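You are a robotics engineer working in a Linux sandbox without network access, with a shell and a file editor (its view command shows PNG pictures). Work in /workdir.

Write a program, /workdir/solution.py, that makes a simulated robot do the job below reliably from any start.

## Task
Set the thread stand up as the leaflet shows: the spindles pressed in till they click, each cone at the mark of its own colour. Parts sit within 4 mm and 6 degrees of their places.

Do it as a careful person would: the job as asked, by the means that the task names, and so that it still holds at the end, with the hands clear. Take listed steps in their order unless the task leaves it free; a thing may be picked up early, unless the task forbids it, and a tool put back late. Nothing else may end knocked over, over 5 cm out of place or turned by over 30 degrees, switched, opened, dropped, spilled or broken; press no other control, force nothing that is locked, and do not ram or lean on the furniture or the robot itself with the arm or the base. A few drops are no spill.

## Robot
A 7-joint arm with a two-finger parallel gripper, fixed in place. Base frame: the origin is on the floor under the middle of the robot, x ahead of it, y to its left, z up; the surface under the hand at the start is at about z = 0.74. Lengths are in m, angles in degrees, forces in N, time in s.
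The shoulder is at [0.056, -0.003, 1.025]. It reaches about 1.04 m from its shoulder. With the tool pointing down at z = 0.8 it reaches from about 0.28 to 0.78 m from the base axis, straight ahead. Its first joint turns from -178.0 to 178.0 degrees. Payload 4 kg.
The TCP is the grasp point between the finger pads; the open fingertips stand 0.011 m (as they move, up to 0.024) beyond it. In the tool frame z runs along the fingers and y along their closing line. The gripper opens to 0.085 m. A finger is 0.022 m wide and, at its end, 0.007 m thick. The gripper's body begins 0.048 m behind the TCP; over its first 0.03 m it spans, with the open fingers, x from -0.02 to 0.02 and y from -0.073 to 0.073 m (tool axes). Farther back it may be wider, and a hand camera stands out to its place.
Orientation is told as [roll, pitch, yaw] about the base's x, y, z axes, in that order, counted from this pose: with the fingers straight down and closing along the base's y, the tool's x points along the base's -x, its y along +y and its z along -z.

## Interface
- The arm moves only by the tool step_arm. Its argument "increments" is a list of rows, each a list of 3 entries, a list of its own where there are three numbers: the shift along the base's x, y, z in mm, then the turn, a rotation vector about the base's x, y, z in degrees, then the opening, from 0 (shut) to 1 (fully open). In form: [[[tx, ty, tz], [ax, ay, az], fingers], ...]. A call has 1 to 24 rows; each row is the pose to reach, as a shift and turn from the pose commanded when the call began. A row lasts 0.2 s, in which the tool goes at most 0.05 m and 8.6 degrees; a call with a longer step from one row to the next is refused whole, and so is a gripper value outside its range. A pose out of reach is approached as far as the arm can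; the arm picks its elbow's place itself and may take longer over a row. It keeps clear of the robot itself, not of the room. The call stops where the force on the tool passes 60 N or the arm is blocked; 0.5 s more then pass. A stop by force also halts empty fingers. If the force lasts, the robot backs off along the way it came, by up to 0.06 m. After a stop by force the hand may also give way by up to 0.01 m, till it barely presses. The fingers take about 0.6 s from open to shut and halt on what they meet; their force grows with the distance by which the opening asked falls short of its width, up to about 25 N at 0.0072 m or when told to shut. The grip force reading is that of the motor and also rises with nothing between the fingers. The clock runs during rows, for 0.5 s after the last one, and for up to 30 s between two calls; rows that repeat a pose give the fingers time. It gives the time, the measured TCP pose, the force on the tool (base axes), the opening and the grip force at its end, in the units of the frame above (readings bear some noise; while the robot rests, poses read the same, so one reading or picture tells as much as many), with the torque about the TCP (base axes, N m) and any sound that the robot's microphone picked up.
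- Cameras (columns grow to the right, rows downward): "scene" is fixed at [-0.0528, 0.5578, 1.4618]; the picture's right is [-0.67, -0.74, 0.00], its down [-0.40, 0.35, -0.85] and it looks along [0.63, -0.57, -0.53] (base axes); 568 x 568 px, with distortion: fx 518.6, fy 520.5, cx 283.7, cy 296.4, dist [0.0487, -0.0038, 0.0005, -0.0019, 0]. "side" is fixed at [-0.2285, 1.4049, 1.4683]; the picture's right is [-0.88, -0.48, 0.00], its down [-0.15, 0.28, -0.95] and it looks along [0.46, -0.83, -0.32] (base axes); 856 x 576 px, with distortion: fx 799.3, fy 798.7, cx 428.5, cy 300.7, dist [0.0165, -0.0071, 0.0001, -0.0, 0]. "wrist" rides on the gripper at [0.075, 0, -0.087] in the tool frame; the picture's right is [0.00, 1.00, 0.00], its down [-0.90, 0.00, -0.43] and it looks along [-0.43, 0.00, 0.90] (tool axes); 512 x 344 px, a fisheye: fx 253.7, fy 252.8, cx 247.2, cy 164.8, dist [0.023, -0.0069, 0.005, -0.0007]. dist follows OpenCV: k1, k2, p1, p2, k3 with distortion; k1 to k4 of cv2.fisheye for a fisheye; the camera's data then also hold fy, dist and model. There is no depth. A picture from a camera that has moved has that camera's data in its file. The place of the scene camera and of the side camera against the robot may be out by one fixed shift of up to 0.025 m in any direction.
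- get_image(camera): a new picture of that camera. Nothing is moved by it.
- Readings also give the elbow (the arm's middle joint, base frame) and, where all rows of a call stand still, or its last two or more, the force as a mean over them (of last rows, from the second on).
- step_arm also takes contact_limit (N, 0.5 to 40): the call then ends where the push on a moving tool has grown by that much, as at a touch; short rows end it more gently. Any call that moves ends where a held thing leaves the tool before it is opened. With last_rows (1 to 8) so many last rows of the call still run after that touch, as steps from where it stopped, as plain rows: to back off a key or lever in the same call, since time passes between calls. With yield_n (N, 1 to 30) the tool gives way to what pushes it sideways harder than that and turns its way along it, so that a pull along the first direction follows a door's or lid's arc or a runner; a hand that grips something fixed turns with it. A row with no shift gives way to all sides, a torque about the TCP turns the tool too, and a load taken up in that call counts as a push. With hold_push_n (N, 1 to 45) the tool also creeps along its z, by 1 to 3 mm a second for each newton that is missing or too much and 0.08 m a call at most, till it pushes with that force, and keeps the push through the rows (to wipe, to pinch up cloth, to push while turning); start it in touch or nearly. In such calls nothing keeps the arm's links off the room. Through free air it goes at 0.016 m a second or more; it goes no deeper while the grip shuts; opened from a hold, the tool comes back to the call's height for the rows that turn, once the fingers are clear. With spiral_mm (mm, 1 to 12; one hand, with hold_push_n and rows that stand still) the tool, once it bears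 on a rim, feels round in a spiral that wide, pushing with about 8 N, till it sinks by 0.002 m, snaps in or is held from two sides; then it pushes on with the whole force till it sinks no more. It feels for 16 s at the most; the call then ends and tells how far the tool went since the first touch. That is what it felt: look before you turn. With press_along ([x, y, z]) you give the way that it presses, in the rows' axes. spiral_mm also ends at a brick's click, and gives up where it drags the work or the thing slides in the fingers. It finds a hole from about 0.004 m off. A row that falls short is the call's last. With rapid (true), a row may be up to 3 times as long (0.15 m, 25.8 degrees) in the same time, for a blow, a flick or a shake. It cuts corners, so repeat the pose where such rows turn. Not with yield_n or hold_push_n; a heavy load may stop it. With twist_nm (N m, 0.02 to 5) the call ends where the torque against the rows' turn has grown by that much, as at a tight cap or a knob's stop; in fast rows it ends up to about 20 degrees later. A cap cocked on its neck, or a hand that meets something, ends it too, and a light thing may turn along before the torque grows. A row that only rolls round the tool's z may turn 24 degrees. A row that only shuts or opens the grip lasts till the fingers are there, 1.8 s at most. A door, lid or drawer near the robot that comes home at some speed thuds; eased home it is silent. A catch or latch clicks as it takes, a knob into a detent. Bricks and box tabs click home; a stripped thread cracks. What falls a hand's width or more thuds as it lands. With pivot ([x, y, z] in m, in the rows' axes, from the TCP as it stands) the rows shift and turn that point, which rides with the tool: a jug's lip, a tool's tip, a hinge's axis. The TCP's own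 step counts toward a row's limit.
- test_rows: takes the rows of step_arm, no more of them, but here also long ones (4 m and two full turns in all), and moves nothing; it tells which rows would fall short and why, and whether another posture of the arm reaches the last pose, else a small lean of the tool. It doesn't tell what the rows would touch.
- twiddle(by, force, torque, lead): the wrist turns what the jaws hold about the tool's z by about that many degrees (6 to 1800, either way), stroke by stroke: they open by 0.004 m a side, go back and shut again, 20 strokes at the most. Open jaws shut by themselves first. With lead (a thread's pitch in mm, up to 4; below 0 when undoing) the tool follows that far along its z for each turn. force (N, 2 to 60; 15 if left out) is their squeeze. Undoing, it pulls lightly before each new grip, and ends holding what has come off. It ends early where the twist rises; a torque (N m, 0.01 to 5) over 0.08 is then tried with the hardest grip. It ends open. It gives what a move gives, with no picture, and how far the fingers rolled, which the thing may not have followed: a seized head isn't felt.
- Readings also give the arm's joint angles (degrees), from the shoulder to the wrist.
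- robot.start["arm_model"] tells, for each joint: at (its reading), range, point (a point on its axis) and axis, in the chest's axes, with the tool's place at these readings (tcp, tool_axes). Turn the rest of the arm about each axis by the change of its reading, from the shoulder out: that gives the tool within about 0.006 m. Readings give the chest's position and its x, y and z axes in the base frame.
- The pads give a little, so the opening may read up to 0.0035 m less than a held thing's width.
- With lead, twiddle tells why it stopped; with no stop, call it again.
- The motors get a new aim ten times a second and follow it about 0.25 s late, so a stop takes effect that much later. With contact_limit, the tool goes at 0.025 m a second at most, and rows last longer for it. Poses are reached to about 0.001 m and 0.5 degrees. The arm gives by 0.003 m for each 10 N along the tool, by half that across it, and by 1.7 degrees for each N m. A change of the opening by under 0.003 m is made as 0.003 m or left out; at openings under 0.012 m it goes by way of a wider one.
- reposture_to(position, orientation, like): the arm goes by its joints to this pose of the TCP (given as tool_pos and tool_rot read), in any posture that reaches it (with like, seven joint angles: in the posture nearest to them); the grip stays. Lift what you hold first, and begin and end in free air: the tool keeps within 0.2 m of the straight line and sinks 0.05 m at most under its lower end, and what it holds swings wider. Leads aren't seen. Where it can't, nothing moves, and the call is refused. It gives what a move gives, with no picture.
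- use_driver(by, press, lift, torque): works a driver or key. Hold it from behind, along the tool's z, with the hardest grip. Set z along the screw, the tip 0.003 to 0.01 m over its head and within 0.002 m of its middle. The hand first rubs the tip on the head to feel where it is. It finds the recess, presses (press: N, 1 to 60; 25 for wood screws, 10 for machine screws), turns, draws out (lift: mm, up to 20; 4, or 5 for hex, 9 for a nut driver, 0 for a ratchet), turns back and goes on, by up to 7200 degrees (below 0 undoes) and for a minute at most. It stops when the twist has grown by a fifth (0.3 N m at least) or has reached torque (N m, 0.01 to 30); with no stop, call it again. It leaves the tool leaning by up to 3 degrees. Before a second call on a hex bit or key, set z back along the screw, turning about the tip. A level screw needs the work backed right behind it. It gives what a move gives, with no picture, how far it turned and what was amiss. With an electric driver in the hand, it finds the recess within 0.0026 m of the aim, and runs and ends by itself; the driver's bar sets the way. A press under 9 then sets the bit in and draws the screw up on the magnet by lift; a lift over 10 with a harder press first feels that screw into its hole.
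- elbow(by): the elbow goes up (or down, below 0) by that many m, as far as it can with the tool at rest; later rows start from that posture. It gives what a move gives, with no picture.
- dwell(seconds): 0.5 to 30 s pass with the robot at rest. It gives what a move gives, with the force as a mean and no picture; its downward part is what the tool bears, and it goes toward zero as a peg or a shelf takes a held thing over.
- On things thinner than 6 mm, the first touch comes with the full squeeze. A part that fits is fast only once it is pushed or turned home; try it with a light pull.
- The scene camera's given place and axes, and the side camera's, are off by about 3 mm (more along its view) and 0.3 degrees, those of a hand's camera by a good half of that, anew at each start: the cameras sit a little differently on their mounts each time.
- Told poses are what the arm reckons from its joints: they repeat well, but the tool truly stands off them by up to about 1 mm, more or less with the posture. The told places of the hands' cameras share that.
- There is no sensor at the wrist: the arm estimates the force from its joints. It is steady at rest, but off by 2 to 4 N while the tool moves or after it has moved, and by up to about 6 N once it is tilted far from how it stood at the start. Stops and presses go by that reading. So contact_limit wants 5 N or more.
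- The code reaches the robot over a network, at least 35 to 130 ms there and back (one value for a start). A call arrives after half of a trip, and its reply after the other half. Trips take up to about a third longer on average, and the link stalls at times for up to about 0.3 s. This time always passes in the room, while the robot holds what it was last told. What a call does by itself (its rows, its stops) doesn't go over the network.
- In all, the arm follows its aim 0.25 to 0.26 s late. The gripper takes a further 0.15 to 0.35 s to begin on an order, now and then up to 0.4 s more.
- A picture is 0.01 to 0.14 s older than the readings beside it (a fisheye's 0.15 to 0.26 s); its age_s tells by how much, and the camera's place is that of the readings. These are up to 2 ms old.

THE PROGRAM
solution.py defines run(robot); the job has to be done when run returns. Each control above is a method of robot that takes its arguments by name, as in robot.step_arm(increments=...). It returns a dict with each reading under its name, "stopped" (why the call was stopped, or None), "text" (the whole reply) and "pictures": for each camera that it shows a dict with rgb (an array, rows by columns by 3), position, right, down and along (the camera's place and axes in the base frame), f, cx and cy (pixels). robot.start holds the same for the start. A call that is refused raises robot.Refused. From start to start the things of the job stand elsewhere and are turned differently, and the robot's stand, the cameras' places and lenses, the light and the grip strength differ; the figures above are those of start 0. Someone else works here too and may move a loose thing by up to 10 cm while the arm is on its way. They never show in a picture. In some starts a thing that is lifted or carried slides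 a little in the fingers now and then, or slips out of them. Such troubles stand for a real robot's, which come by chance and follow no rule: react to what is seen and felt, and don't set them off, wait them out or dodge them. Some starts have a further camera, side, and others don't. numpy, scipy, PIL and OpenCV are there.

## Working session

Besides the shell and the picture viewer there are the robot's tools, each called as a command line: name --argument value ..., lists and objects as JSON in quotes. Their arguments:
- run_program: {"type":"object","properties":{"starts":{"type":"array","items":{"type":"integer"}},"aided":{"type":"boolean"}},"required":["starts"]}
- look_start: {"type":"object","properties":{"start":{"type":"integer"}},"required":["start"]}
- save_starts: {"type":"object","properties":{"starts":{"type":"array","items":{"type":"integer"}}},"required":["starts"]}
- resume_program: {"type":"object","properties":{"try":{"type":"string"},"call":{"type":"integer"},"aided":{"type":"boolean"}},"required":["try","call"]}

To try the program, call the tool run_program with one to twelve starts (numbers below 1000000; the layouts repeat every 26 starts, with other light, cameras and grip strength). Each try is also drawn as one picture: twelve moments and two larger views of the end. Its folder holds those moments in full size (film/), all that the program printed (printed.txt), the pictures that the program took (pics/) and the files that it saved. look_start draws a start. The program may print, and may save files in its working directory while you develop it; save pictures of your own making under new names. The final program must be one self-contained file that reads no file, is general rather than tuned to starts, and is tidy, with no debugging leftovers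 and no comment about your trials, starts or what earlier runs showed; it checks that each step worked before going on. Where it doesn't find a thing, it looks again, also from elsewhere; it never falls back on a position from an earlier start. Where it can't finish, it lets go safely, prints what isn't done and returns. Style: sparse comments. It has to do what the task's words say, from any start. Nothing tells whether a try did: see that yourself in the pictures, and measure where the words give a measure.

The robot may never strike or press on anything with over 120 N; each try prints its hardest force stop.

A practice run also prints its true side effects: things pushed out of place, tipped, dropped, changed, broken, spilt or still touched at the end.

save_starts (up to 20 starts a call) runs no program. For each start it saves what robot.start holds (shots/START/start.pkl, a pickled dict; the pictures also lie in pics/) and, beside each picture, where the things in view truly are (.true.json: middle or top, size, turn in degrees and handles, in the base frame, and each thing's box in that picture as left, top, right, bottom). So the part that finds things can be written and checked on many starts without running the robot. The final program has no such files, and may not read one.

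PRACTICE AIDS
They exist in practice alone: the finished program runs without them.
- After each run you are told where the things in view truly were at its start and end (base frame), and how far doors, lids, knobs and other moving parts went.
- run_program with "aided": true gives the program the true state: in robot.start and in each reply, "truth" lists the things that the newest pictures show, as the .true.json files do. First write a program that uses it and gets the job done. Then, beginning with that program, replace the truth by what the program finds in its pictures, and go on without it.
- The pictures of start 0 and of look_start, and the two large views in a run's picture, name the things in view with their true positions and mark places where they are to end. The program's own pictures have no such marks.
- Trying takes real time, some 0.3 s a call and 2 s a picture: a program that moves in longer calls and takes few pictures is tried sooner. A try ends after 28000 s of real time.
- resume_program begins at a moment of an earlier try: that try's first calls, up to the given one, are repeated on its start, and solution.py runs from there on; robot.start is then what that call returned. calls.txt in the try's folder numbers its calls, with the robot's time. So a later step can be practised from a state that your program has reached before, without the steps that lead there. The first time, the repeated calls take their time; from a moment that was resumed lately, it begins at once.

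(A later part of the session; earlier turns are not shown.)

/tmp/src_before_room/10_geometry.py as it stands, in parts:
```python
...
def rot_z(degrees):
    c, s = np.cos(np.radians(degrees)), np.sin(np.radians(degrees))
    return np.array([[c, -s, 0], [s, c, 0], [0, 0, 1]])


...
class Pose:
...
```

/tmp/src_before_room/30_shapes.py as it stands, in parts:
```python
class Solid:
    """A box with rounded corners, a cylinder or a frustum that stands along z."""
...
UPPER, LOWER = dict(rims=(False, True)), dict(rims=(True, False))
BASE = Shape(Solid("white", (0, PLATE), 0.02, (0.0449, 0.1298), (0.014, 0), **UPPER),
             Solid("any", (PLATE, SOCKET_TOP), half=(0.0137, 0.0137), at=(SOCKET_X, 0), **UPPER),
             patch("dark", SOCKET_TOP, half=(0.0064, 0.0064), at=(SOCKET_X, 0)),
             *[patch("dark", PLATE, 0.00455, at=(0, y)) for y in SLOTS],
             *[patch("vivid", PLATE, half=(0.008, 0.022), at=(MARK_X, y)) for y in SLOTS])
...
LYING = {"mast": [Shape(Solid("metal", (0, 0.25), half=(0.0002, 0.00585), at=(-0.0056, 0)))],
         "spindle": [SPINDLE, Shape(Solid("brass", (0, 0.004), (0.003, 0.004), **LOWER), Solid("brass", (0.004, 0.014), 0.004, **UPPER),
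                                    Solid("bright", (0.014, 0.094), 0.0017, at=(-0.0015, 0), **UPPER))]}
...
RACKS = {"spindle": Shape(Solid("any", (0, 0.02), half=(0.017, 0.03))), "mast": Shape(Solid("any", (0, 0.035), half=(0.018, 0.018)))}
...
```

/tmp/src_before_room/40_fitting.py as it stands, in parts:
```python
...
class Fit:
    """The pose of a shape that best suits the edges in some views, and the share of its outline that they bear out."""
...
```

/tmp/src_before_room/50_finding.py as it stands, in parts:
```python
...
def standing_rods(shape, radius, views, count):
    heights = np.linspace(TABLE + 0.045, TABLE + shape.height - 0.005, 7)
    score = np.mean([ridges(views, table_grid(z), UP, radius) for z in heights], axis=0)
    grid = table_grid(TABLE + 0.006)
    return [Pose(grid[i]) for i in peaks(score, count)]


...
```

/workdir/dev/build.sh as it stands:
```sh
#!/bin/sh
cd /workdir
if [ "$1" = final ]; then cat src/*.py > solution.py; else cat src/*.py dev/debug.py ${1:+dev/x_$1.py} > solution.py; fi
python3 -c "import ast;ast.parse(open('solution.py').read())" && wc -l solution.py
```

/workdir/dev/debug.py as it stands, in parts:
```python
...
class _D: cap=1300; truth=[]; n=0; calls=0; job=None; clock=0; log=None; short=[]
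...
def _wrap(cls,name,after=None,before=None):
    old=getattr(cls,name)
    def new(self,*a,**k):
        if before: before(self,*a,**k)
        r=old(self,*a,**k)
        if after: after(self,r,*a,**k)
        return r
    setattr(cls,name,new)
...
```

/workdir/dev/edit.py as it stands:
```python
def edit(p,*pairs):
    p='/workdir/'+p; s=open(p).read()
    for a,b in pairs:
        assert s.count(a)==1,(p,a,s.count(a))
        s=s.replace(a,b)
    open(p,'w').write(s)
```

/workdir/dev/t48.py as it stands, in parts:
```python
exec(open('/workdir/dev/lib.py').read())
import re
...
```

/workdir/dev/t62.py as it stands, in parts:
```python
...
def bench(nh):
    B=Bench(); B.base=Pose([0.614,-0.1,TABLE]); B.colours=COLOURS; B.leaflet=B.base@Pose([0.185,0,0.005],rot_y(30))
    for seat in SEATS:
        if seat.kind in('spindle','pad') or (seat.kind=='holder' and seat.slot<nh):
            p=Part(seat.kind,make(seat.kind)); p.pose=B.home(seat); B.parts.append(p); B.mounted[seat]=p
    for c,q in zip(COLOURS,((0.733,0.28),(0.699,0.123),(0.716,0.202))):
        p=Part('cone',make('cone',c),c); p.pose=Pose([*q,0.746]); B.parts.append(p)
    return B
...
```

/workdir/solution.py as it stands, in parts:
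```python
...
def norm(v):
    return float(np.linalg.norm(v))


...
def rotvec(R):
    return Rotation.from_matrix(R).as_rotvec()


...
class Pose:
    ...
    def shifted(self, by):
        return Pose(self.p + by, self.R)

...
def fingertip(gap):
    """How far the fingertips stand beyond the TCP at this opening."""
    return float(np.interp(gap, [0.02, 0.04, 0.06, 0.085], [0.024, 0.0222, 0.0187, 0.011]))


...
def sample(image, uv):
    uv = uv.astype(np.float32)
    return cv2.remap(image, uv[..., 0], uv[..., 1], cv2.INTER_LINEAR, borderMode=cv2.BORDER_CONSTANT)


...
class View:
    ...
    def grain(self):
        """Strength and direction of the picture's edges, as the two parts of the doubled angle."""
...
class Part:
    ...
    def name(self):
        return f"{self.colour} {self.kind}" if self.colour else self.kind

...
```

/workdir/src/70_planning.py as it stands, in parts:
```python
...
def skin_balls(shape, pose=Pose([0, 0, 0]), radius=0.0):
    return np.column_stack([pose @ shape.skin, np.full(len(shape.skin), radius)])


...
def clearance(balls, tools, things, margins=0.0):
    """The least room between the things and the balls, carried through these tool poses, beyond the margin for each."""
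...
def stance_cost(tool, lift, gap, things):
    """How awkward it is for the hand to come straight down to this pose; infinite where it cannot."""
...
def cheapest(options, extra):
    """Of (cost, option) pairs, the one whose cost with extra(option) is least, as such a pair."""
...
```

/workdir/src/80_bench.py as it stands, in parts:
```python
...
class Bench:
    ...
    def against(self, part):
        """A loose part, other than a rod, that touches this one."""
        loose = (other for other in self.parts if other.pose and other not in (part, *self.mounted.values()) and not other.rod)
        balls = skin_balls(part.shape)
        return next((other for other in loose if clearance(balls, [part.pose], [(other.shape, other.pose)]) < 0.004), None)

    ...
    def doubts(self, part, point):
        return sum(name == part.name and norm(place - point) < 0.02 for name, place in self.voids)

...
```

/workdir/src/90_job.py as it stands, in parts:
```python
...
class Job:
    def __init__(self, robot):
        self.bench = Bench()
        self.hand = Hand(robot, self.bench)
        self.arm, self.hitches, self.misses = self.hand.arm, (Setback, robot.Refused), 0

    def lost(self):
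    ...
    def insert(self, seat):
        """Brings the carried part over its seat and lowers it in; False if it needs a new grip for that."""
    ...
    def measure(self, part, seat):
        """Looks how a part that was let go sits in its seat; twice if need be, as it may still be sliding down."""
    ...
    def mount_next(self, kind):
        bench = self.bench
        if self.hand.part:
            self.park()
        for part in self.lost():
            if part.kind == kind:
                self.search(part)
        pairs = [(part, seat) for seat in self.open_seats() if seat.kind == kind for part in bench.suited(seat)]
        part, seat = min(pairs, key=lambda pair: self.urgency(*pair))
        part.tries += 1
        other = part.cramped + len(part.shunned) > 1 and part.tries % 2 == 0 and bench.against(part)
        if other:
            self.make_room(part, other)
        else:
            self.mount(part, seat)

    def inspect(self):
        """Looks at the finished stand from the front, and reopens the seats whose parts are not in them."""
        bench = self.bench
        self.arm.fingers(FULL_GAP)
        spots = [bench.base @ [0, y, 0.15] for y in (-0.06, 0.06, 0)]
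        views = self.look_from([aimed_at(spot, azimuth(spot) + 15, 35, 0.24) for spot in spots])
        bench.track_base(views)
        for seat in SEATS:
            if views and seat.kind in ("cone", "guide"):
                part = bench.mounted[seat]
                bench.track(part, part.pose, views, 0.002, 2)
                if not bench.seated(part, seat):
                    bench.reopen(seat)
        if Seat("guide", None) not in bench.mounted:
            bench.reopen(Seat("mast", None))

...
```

```bash
cd /workdir && grep -v '^      #' runs/029_start269/log.txt | cut -c1-150 | awk '/pic/{printf "%s ",$2; next}{print}' | grep -v 'go failed\|detect \(pad\|hold\|.* cone\)' | head -60
```

```text
v001 v002 v003 v004 v005 v006 calib 6 -0.3,0.4,-0.6,-1.5,3.3,2.8 base 661.8,-99.0,740.0 0.02 sup 0.52 None
v007 v008 v009 v010 v011 v012 calib 12 0.6,1.1,-0.5,-2.6,1.9,1.9 base 663.4,-99.0,740.1 -0.09 sup 0.65 828.8,-118.2,744.5
  detect guide at 616.2,-437.3,756.1 tilt 0.1 yaw -1.9 ERR -0.8,0.7,-1.9 truetilt 0 trueyaw -2.0
  detect mast at 705.4,-380.1,869.5 tilt 0.1 yaw -10.8 ERR 0.4,-0.1,-1.5 truetilt 0 trueyaw -1.0
  detect spindle at 585.3,-452.8,764.3 tilt 67.4 head -121 ERR -7.7,-5.8,7.3 truetilt 98
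  detect spindle at 663.4,-99.3,793.1 tilt 0.0 ERR -0.6,0.7,0.1 truetilt 0
  detect spindle at 663.7,0.8,792.9 tilt 0.0 ERR -0.3,0.8,-0.1 truetilt 0
resumed with [('spindle', 1), ('spindle', 2)]
== mount spindle ('spindle', 0) try 1 t 346.7 call 34
 plan spindle lean 40 h 0.08 open 0.03 at 585.3,-452.8,764.3 tilt 67.4 head -121 ERR -7.7,-5.8,7.3 truetilt 98
v013 v014   track spindle proof 0.17 by 0.09,0.34 len 179,269 at 588.8,-453.5,765.3 tilt 67.8 head -104 ERR -4.2,-6.5,8.3 truetilt 98 LOST
!! SETBACK the spindle is not where it was seen call 41
== search spindle call 42
v016 v017   detect spindle None
v018 v019 v020 v021 v022 v023   base True 663.5,-97.7,739.6 0.21 sup 0.47 len 326,477,577,605,537,144
  detect spindle None
v026   detect spindle at 593.0,-435.0,762.0 tilt 85.4 head -105 ERR -0.0,12.0,5.0 truetilt 98
== mount spindle ('spindle', 0) try 2 t 480.8 call 71
 plan spindle lean 55 h 0.068 open 0.03 at 593.0,-435.0,762.0 tilt 85.4 head -105 ERR -0.0,12.0,5.0 truetilt 98
v027 v028   track spindle proof 0.36 by 0.35,0.37 len 233,247 at 593.4,-445.4,753.1 tilt 93.1 head -97 ERR 0.4,1.6,-3.9 truetilt 98 
!! SETBACK the spindle is not where it was seen call 81
== search spindle call 82
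v030 v031   detect spindle None
v032 v033 v034 v035 v036 v037   base True 663.6,-97.9,739.2 0.05 sup 0.52 len 323,480,576,605,536,141
  detect spindle None
v039 v040   detect spindle at 602.2,-363.0,758.4 tilt 103.4 head 85 ERR 9.2,84.0,1.4 truetilt 98
== mount spindle ('spindle', 0) try 3 t 610.6 call 113
 plan spindle lean 65 h 0.08 open 0.03 at 602.2,-363.0,758.4 tilt 103.4 head 85 ERR 9.2,84.0,1.4 truetilt 98
v041 v042   track spindle proof 0.30 by 0.30,0.30 len 153,272 at 603.5,-363.7,755.5 tilt 96.6 head 87 ERR 10.5,83.3,-1.5 truetilt 98 
!! SETBACK the spindle is not where it was seen call 118
== search spindle call 119
v043 v044 v045   detect spindle None
v046 v047 v048 v049 v050 v051   base True 663.6,-97.7,739.5 -0.00 sup 0.44 len 321,480,580,607,537,141
  detect spindle None
v053 v054   detect spindle None
v055 v056 v057   detect spindle None
v060   detect spindle None
v062 v063   detect spindle None
v064 v065 v066   detect spindle None
v067 v068 v069   detect spindle None
v070 v071 v072   detect spindle at 576.8,-495.2,754.2 tilt 77.2 head 105 ERR -16.2,-48.2,-2.8 truetilt 98
== mount spindle ('spindle', 0) try 4 t 914.9 call 181
 plan spindle lean 40 h 0.068 open 0.03 at 576.8,-495.2,754.2 tilt 77.2 head 105 ERR -16.2,-48.2,-2.8 truetilt 98
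v073 v074   track spindle proof 0.08 by 0.07,0.09 len 87,246 at 578.4,-493.1,755.8 tilt 78.9 head 112 ERR -14.6,-46.1,-1.2 truetilt 98 LOST
!! SETBACK the spindle is not where it was seen call 186
== search spindle call 187
v076 v077   detect spindle None
v078 v079 v080 v081 v082 v083   base True 663.5,-98.2,739.5 0.03 sup 0.50 len 323,480,576,606,537,141
  detect spindle None
Traceback (most recent call last):
  File "solution.py", line 1880, in run
    try: _run(_Robot(robot))
         ~~~~^^^^^^^^^^^^^^^
  File "solution.py", line 1807, in run
    job.assemble()
    ~~~~~~~~~~~~^^
  File "solution.py", line 1780, in assemble
    self.mount_next(kind)
    ~~~~~~~~~~~~~~~^^^^^^
  File "solution.py", line 1746, in mount_next
```

```bash
cd /workdir && cat > /tmp/e5.py <<'E'
import sys; sys.path.insert(0,'/workdir/dev')
from edit import edit
edit('src/90_job.py',("""        other = part.cramped + len(part.shunned) > 1 and part.tries % 2 == 0 and bench.against(part)
""","""        awkward = part.cramped + len(part.shunned) > 1 or (part.rod and part.pose.tilt > 45)
        other = awkward and part.tries % 2 == 0 and bench.against(part)
"""))
E
python3 /tmp/e5.py && cat > dev/x_short.py <<'E'
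_D.cap=1150
def _res2(job,r):
    for p in job.bench.parts:
        if p.kind=='spindle': p.tries=1
    job.bench.racks+=[(RACKS['spindle'],Pose([.5437,y,.746],rot_z(-1))) for y in (-.367,-.437,-.507)]
    job.bench.backdrop=[]
_wrap(Job,'get_bearings',_res2)
_wrap(Job,'mount',None,lambda s,part,seat:(_ for _ in ()).throw(KeyboardInterrupt) if seat.kind!='spindle' else 0)
E
dev/build.sh short
```

```text
1903 solution.py
```

resume_program --try "027_start269" --call 120 --aided true

```text
start 269: the program ran to its end; ended at 608 s after 144 calls; force stops 0; side effects: none; picture: runs/030_start269/film.png
truly, at the start (base frame, m): guide mast middle [0.705, -0.38, 0.871], turned -91.0 degrees; thread guide middle [0.615, -0.438, 0.758], turned -91.0 degrees; felt pad middle [0.597, 0.32, 0.758], turned -102.0 degrees; cone holder middle [0.657, 0.371, 0.762], turned 78.0 degrees; teal thread cone middle [0.766, 0.202, 0.8], turned -102.0 degrees; felt pad middle [0.581, 0.241, 0.758], turned -102.0 degrees; cone holder middle [0.643, 0.247, 0.768], turned 81.0 degrees; pink thread cone middle [0.749, 0.123, 0.8], turned -102.0 degrees; felt pad middle [0.565, 0.163, 0.758], turned -102.0 degrees; cone holder middle [0.536, -0.005, 0.762], turned 153.0 degrees; yellow thread cone middle [0.764, 0.274, 0.769], turned 55.0 degrees; spool spindle middle [0.545, -0.367, 0.793], turned -91.0 degrees; spool spindle middle [0.544, -0.437, 0.793], turned -91.0 degrees; spool spindle middle [0.542, -0.507, 0.793], turned -91.0 degrees; cone tray middle [0.683, 0.219, 0.752], turned -102.0 degrees
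truly, at the end (base frame, m): guide mast middle [0.705, -0.38, 0.871], turned -91.0 degrees; thread guide middle [0.654, -0.438, 0.758], turned -92.0 degrees; felt pad middle [0.597, 0.32, 0.758], turned -102.0 degrees; cone holder middle [0.657, 0.371, 0.762], turned 78.0 degrees; teal thread cone middle [0.766, 0.202, 0.8], turned -102.0 degrees; felt pad middle [0.581, 0.241, 0.758], turned -102.0 degrees; cone holder middle [0.643, 0.247, 0.768], turned 81.0 degrees; pink thread cone middle [0.749, 0.123, 0.8], turned -102.0 degrees; felt pad middle [0.565, 0.163, 0.758], turned -102.0 degrees; cone holder middle [0.536, -0.005, 0.762], turned 153.0 degrees; yellow thread cone middle [0.764, 0.274, 0.769], turned 55.0 degrees; spool spindle middle [0.664, 0.0, 0.793], turned -60.0 degrees; spool spindle middle [0.664, -0.2, 0.793], turned 179.0 degrees; spool spindle middle [0.664, -0.1, 0.793], turned -54.0 degrees; thread stand base middle [0.678, -0.1, 0.763], turned -90.0 degrees; spindle tray middle [0.643, -0.439, 0.76], turned -91.0 degrees
Trying again: the spindle is not where it was seen.
t
    self.mount(part, seat)
    ~~~~~~~~~~^^^^^^^^^^^^
  File "solution.py", line 1833, in new
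    if before: before(self,*a,**k)
               ~~~~~~^^^^^^^^^^^^^
  File "solution.py", line 1903, in <lambda>
    _wrap(Job,'mount',None,lambda s,part,seat:(_ for _ in ()).throw(KeyboardInterrupt) if seat.kind!='spindle' else 0)
                                              ~~~~~~~~~~~~~~~~~~~~~^^^^^^^^^^^^^^^^^^^
  File "solution.py", line 1903, in <genexpr>
    _wrap(Job,'mount',None,lambda s,part,seat:(_ for _ in ()).throw(KeyboardInterrupt) if seat.kind!='spindle' else 0)
KeyboardInterrupt

t 608.4 pics 35 cpu 202 {'room': 1, 'search': 2, 'park': 1}
```

```bash
cd /workdir && dev/build.sh final && python3 - <<'E'
import ast,re,collections
s=open('/workdir/solution.py').read(); t=ast.parse(s)
words=collections.Counter(re.findall(r'[A-Za-z_]\w*',s))
for n in ast.walk(t):
    if isinstance(n,(ast.FunctionDef,ast.ClassDef)) and words[n.name]<2 and not n.name.startswith('__'): print('unused',n.name)
    if isinstance(n,ast.FunctionDef):
        st={x.id for x in ast.walk(n) if isinstance(x,ast.Name) and isinstance(x.ctx,ast.Store)}|{a.arg for a in n.args.args}
        ld={x.id for x in ast.walk(n) if isinstance(x,ast.Name) and isinstance(x.ctx,ast.Load)}
        u=st-ld-{'_','self'}
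        if u: print(n.name,'unused locals',u)
for n in t.body:
    if isinstance(n,ast.Assign):
        for x in ast.walk(n):
            if isinstance(x,ast.Name) and isinstance(x.ctx,ast.Store) and words[x.id]<2: print('unused const',x.id)
print('long lines',[(i+1,len(l)) for i,l in enumerate(s.split('\n')) if len(l)>130])
print([l.strip() for l in s.split('\n') if '#' in l])
print(re.findall(r'open\(|pickle|truth|trial|_D\b',s))
E
sed -n '/def detect/,/def forget/p' src/80_bench.py; sed -n '/def mount_next/,/def inspect/p' src/90_job.py
```

```text
1813 solution.py
long lines [(363, 136), (370, 133), (550, 137), (677, 139), (1053, 136), (1204, 131), (1341, 133), (1735, 136)]
['# the sides of a lying rod mirror the table, so only its upper face or the glint along it shows well', "# seen from the fingers, the mast's foot is lighter than the hole under it and its top end darker than what lies beyond", '# heights: where on its axis a part is gripped; bite: how far the fingertips pass that point; lean: of the hand to that axis', '# the fingertips have to go right down beside a pad; on a peg it has room for them below it', '# in a tight spot the fingers open only as far as they must', '# only straight over the ends may the hand be as near to things as it is there', '# the camera must not see a pad edge-on', '# let go while it stands aslant on its eyes, an overturned guide drops right way up', "# heights of a part's foot over the table where it enters its seat and where it is home, and how far it may stand proud", '# in whose edges a lost part is easily seen', "# a tray's rim looks like a fallen rod, but it did so at the outset too", '# the racks are known only roughly, so at need the hand feels its way down beside them']
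['open(', 'open(', 'open(']
    def detect(self, views, lost, fallen=True):
        """Looks through the views for these parts, first as they usually stand, then fallen."""
        for thorough, name in itertools.product({False, fallen}, dict.fromkeys(part.name for part in lost)):
            alike = [part for part in lost if part.name == name and not part.pose]
            if not alike:
                continue
            known = [(part.shape, part.pose) for part in self.parts if part.pose and part.kind in DECOYS.get(name, ())]
            shown = [view.beside(known) for view in views] if known else views
            tries = [(self.lifted(alike[0].shape, pose), *doubt) for pose, *doubt in guesses(alike[0], shown, thorough)]
            tries += [guess for seat in SEATS if seat.kind == alike[0].kind for guess in self.perches(seat, thorough)]
            fits = [self.try_guess(alike[0], shown, *guess) for guess in tries]
            for fit in sorted(filter(None, fits), key=lambda fit: -fit.proof):
                if alike and self.credible(alike[0], fit, 0.25 if thorough and not alike[0].colour else 0.2):
                    part = alike.pop()
                    part.pose = self.surfaced(part.shape, fit.pose)

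    def perches(self, seat, thorough):
        """Guesses at a part that is in its seat or, if thorough, stuck on its way in."""
        if not thorough:
            return [(self.home(seat), 0.003, 2)]
        stances = [(share, np.eye(3)) for share in (0.3, 0.65, 1)]
        if seat.kind == "pad":
            stances += [(0.95, rot_z(toward) @ rot_y(30)) for toward in range(0, 360, 60)]
        return [(self.home(seat) @ Pose(share * stroke(seat) * UP, R), (0.003, 0.003, 0.012), 6) for share, R in stances]

    def credible(self, part, fit, least):
        """Whether a fit shows a real part; where a nearer look has found nothing, it takes more to believe it."""
        middle = fit.pose @ part.shape.middle
        floor = (fit.pose @ part.shape.skin)[:, 2].min() - TABLE
        highest = 0.28 if part.kind == "guide" else 0.11
        if fit.proof < least + 0.1 * self.doubts(part, middle) or not -0.006 < floor < highest or self.taken(part.shape, fit.pose):
            return False
        # a tray's rim looks like a fallen rod, but it did so at the outset too
        before = nearest(self.backdrop, middle) if part.rod and fit.pose.tilt > 45 else []
        return not before or fit.proof > 4 * refit(part, fit.pose, before, 0.003, 1.5).proof

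    def doubts(self, part, point):
        return sum(name == part.name and norm(place - point) < 0.02 for name, place in self.voids)

    def forget(self, part):
    def mount_next(self, kind):
        bench = self.bench
        if self.hand.part:
            self.park()
        for part in self.lost():
            if part.kind == kind:
                self.search(part)
        pairs = [(part, seat) for seat in self.open_seats() if seat.kind == kind for part in bench.suited(seat)]
        part, seat = min(pairs, key=lambda pair: self.urgency(*pair))
        part.tries += 1
        awkward = part.cramped + len(part.shunned) > 1 or (part.rod and part.pose.tilt > 45)
        other = awkward and part.tries % 2 == 0 and bench.against(part)
        if other:
            self.make_room(part, other)
        else:
            self.mount(part, seat)

    def inspect(self):
```

```bash
cd /workdir && sed -i 's/reopen(/vacate(/; s/and reopens the seats whose parts are not in them/and frees the seats whose parts are not in them/' src/*.py && awk 'length>126 {print FILENAME":"FNR": "$0}' src/*.py
```

```text
src/30_shapes.py:92:          "spindle": [SPINDLE, Shape(Solid("brass", (0, 0.004), (0.003, 0.004), **LOWER), Solid("brass", (0.004, 0.014), 0.004, **UPPER),
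src/30_shapes.py:99: RACKS = {"spindle": Shape(Solid("any", (0, 0.02), half=(0.017, 0.03))), "mast": Shape(Solid("any", (0, 0.035), half=(0.018, 0.018)))}
src/40_fitting.py:90:             rows = [self.measure(shape, view, screens, spread, axes, pivot + axes @ (u * spread)[:3], number) for view in views]
src/50_finding.py:40:         fits = [Fit(shape, guess, views, shift, (tilt, tilt, own / 8), guess.R, screens=screens, rounds=4) for shape in LYING[part.kind]]
src/50_finding.py:111:         edge = np.minimum(*[(sample(view.grain(), uv) * np.dstack([x * x - y * y, 2 * x * y])).sum(-1) for uv in (left, right)])
src/50_finding.py:167:         return [(pose @ Pose([0, 0, 0], rot_z(yaw)), 0.003, 1) for pose in standing_rods(shape, 0.0065, views, 12) for yaw in (-30, 0, 30)]
src/50_finding.py:175:                 for tip in spots("brass", TABLE + 0.008, 3e-5, 2.5e-4, 0.012) for tilt, a, doubt in tipped((90, 70, 110), 20, 6)]
src/60_arm.py:83:         miss = np.inf if goal is None or self.stopped else norm(goal.p - self.tool.p) + 0.1 * norm(rotvec(goal.R @ self.tool.R.T))
src/70_planning.py:133:         return (lowest(balls, tools) > floor and farthest(balls, tools) < bound and clearance(balls, tools, things, margins) > 0
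src/75_choices.py:82:     tools = [aimed_at(top, azimuth(top) + turned, lean, fingertip(0)) for turned in range(-40, 180, 30) for lean in (0, 15, -15)]
src/75_choices.py:93:         _, tool = cheapest(tools, lambda tool: max(stance_cost(tool.shifted(share * shift), 0.04, 0, things) for share in shares[2::2]))
src/80_bench.py:79:             fit = Fit(BASE, self.base, views, (0.002 * doubt, 0.002 * doubt, 0.0003), (0.05, 0.05, 0.5 * doubt), screens=screens)
src/80_bench.py:102:         loose = (other for other in self.parts if other.pose and other not in (part, *self.mounted.values()) and not other.rod)
src/80_bench.py:148:         if fit.proof < least + 0.1 * self.doubts(part, middle) or not -0.006 < floor < highest or self.taken(part.shape, fit.pose):
src/85_hand.py:93:         between = view.tool @ [(x, 0, fingertip(view.gap) - z) for x in (-0.009, 0, 0.009) for z in np.arange(0, 0.036, 0.003)]
src/85_hand.py:98:             fit = Fit(shape, pose, [view], (0.0008 * doubt, 0.0004, 0.004 * doubt), (0.4, swing, 0.01), axes, view.tool @ self.pivot)
src/90_job.py:106:         for obstacles, onward in itertools.product((things, [thing for thing in things if thing not in bench.racks]), sequels):
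src/90_job.py:302:         """First what is in its seat or has fallen on the stand, then what gave least trouble, the nearest part to the farthest seat."""
```

```bash
cd /workdir && cat > /tmp/e6.py <<'E'
import sys; sys.path.insert(0,'/workdir/dev')
from edit import edit
edit('src/30_shapes.py',
('''**LOWER), Solid("brass", (0.004, 0.014), 0.004, **UPPER),
''','''**LOWER),
                                    Solid("brass", (0.004, 0.014), 0.004, **UPPER),
'''),
('''0.03))), "mast": Shape''','''0.03))),
         "mast": Shape'''))
edit('src/40_fitting.py',
('''            rows = [self.measure(shape, view, screens, spread, axes, pivot + axes @ (u * spread)[:3], number) for view in views]
''','''            centre = pivot + axes @ (u * spread)[:3]
            rows = [self.measure(shape, view, screens, spread, axes, centre, number) for view in views]
'''))
edit('src/50_finding.py',
('''rounds=4) for shape in LYING''','''rounds=4)
                for shape in LYING'''),
('''        edge = np.minimum(*[(sample(view.grain(), uv) * np.dstack([x * x - y * y, 2 * x * y])).sum(-1) for uv in (left, right)])
''','''        across = np.dstack([x * x - y * y, 2 * x * y])
        edge = np.minimum(*[(sample(view.grain(), uv) * across).sum(-1) for uv in (left, right)])
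'''),
('''0.003, 1) for pose in standing_rods(shape, 0.0065''','''0.003, 1)
                for pose in standing_rods(shape, 0.0065'''),
('''2.5e-4, 0.012) for tilt''','''2.5e-4, 0.012)
                for tilt'''))
edit('src/60_arm.py',
('''        miss = np.inf if goal is None or self.stopped else norm(goal.p - self.tool.p) + 0.1 * norm(rotvec(goal.R @ self.tool.R.T))
''','''        miss = np.inf
        if goal and not self.stopped:
            miss = norm(goal.p - self.tool.p) + 0.1 * norm(rotvec(goal.R @ self.tool.R.T))
'''))
edit('src/70_planning.py',
('''< bound and clearance(balls''','''< bound
                and clearance(balls'''))
edit('src/75_choices.py',
('''lean, fingertip(0)) for turned''','''lean, fingertip(0))
             for turned'''),
('''        _, tool = cheapest(tools, lambda tool: max(stance_cost(tool.shifted(share * shift), 0.04, 0, things) for share in shares[2::2]))
''','''        stops = np.outer(shares[2::2], shift)
        _, tool = cheapest(tools, lambda tool: max(stance_cost(tool.shifted(stop), 0.04, 0, things) for stop in stops))
'''))
edit('src/80_bench.py',
('''            fit = Fit(BASE, self.base, views, (0.002 * doubt, 0.002 * doubt, 0.0003), (0.05, 0.05, 0.5 * doubt), screens=screens)
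''','''            shift, tilt = (0.002 * doubt, 0.002 * doubt, 0.0003), (0.05, 0.05, 0.5 * doubt)
            fit = Fit(BASE, self.base, views, shift, tilt, screens=screens)
'''),
('''        loose = (other for other in self.parts if other.pose and other not in (part, *self.mounted.values()) and not other.rod)
        balls = skin_balls(part.shape)
''','''        balls, barred = skin_balls(part.shape), (part, *self.mounted.values())
        loose = (other for other in self.parts if other.pose and other not in barred and not other.rod)
'''),
('''        if fit.proof < least + 0.1 * self.doubts(part, middle) or not''','''        least += 0.1 * self.doubts(part, middle)
        if fit.proof < least or not'''))
edit('src/85_hand.py',
('''- z) for x in (-0.009''','''- z)
                               for x in (-0.009'''),
('''            fit = Fit(shape, pose, [view], (0.0008 * doubt, 0.0004, 0.004 * doubt), (0.4, swing, 0.01), axes, view.tool @ self.pivot)
''','''            shift, tilt = (0.0008 * doubt, 0.0004, 0.004 * doubt), (0.4, swing, 0.01)
            fit = Fit(shape, pose, [view], shift, tilt, axes, view.tool @ self.pivot)
'''))
edit('src/90_job.py',
('''        for obstacles, onward in itertools.product((things, [thing for thing in things if thing not in bench.racks]), sequels):
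''','''        certain = [thing for thing in things if thing not in bench.racks]
        for obstacles, onward in itertools.product((things, certain), sequels):
'''),
('''"""First what is in its seat or has fallen on the stand, then what gave least trouble, the nearest part to the farthest seat."""''',
 '''"""First what is in its seat or lies on the stand, then what gave least trouble, then the nearest part."""'''),
('''        self.arm, self.hitches, self.misses = self.hand.arm, (Setback, robot.Refused), 0
''','''        self.arm, self.misses = self.hand.arm, 0
        self.hitches = Setback, robot.Refused, ValueError, cv2.error
'''))
E
python3 /tmp/e6.py && dev/build.sh final && grep -n "centre" src/40_fitting.py && timeout 500 python3 dev/t48.py '027_start26[58]' && python3 -c "
import importlib.util as u
s=u.spec_from_file_location('s','/workdir/solution.py'); m=u.module_from_spec(s); s.loader.exec_module(m); print('import ok')"; rm -rf __pycache__
```

```text
1831 solution.py
90:            centre = pivot + axes @ (u * spread)[:3]
91:            rows = [self.measure(shape, view, screens, spread, axes, centre, number) for view in views]
027_start265 58s worst 4.4 | s15 s15 s15 p25 p25 p20 h15 h15 h15 c15 c15 c15 m25 g15 62s
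027_start268 57s worst 4.3 | s15 s15 s15 p25 p25 p10 h15 h15 h15 c15 c15 c15 m20 g15 49s
import ok
```

```bash
cd /workdir && cp solution.py /workdir/dev/final_v1.py
```

```text
(no output)
```

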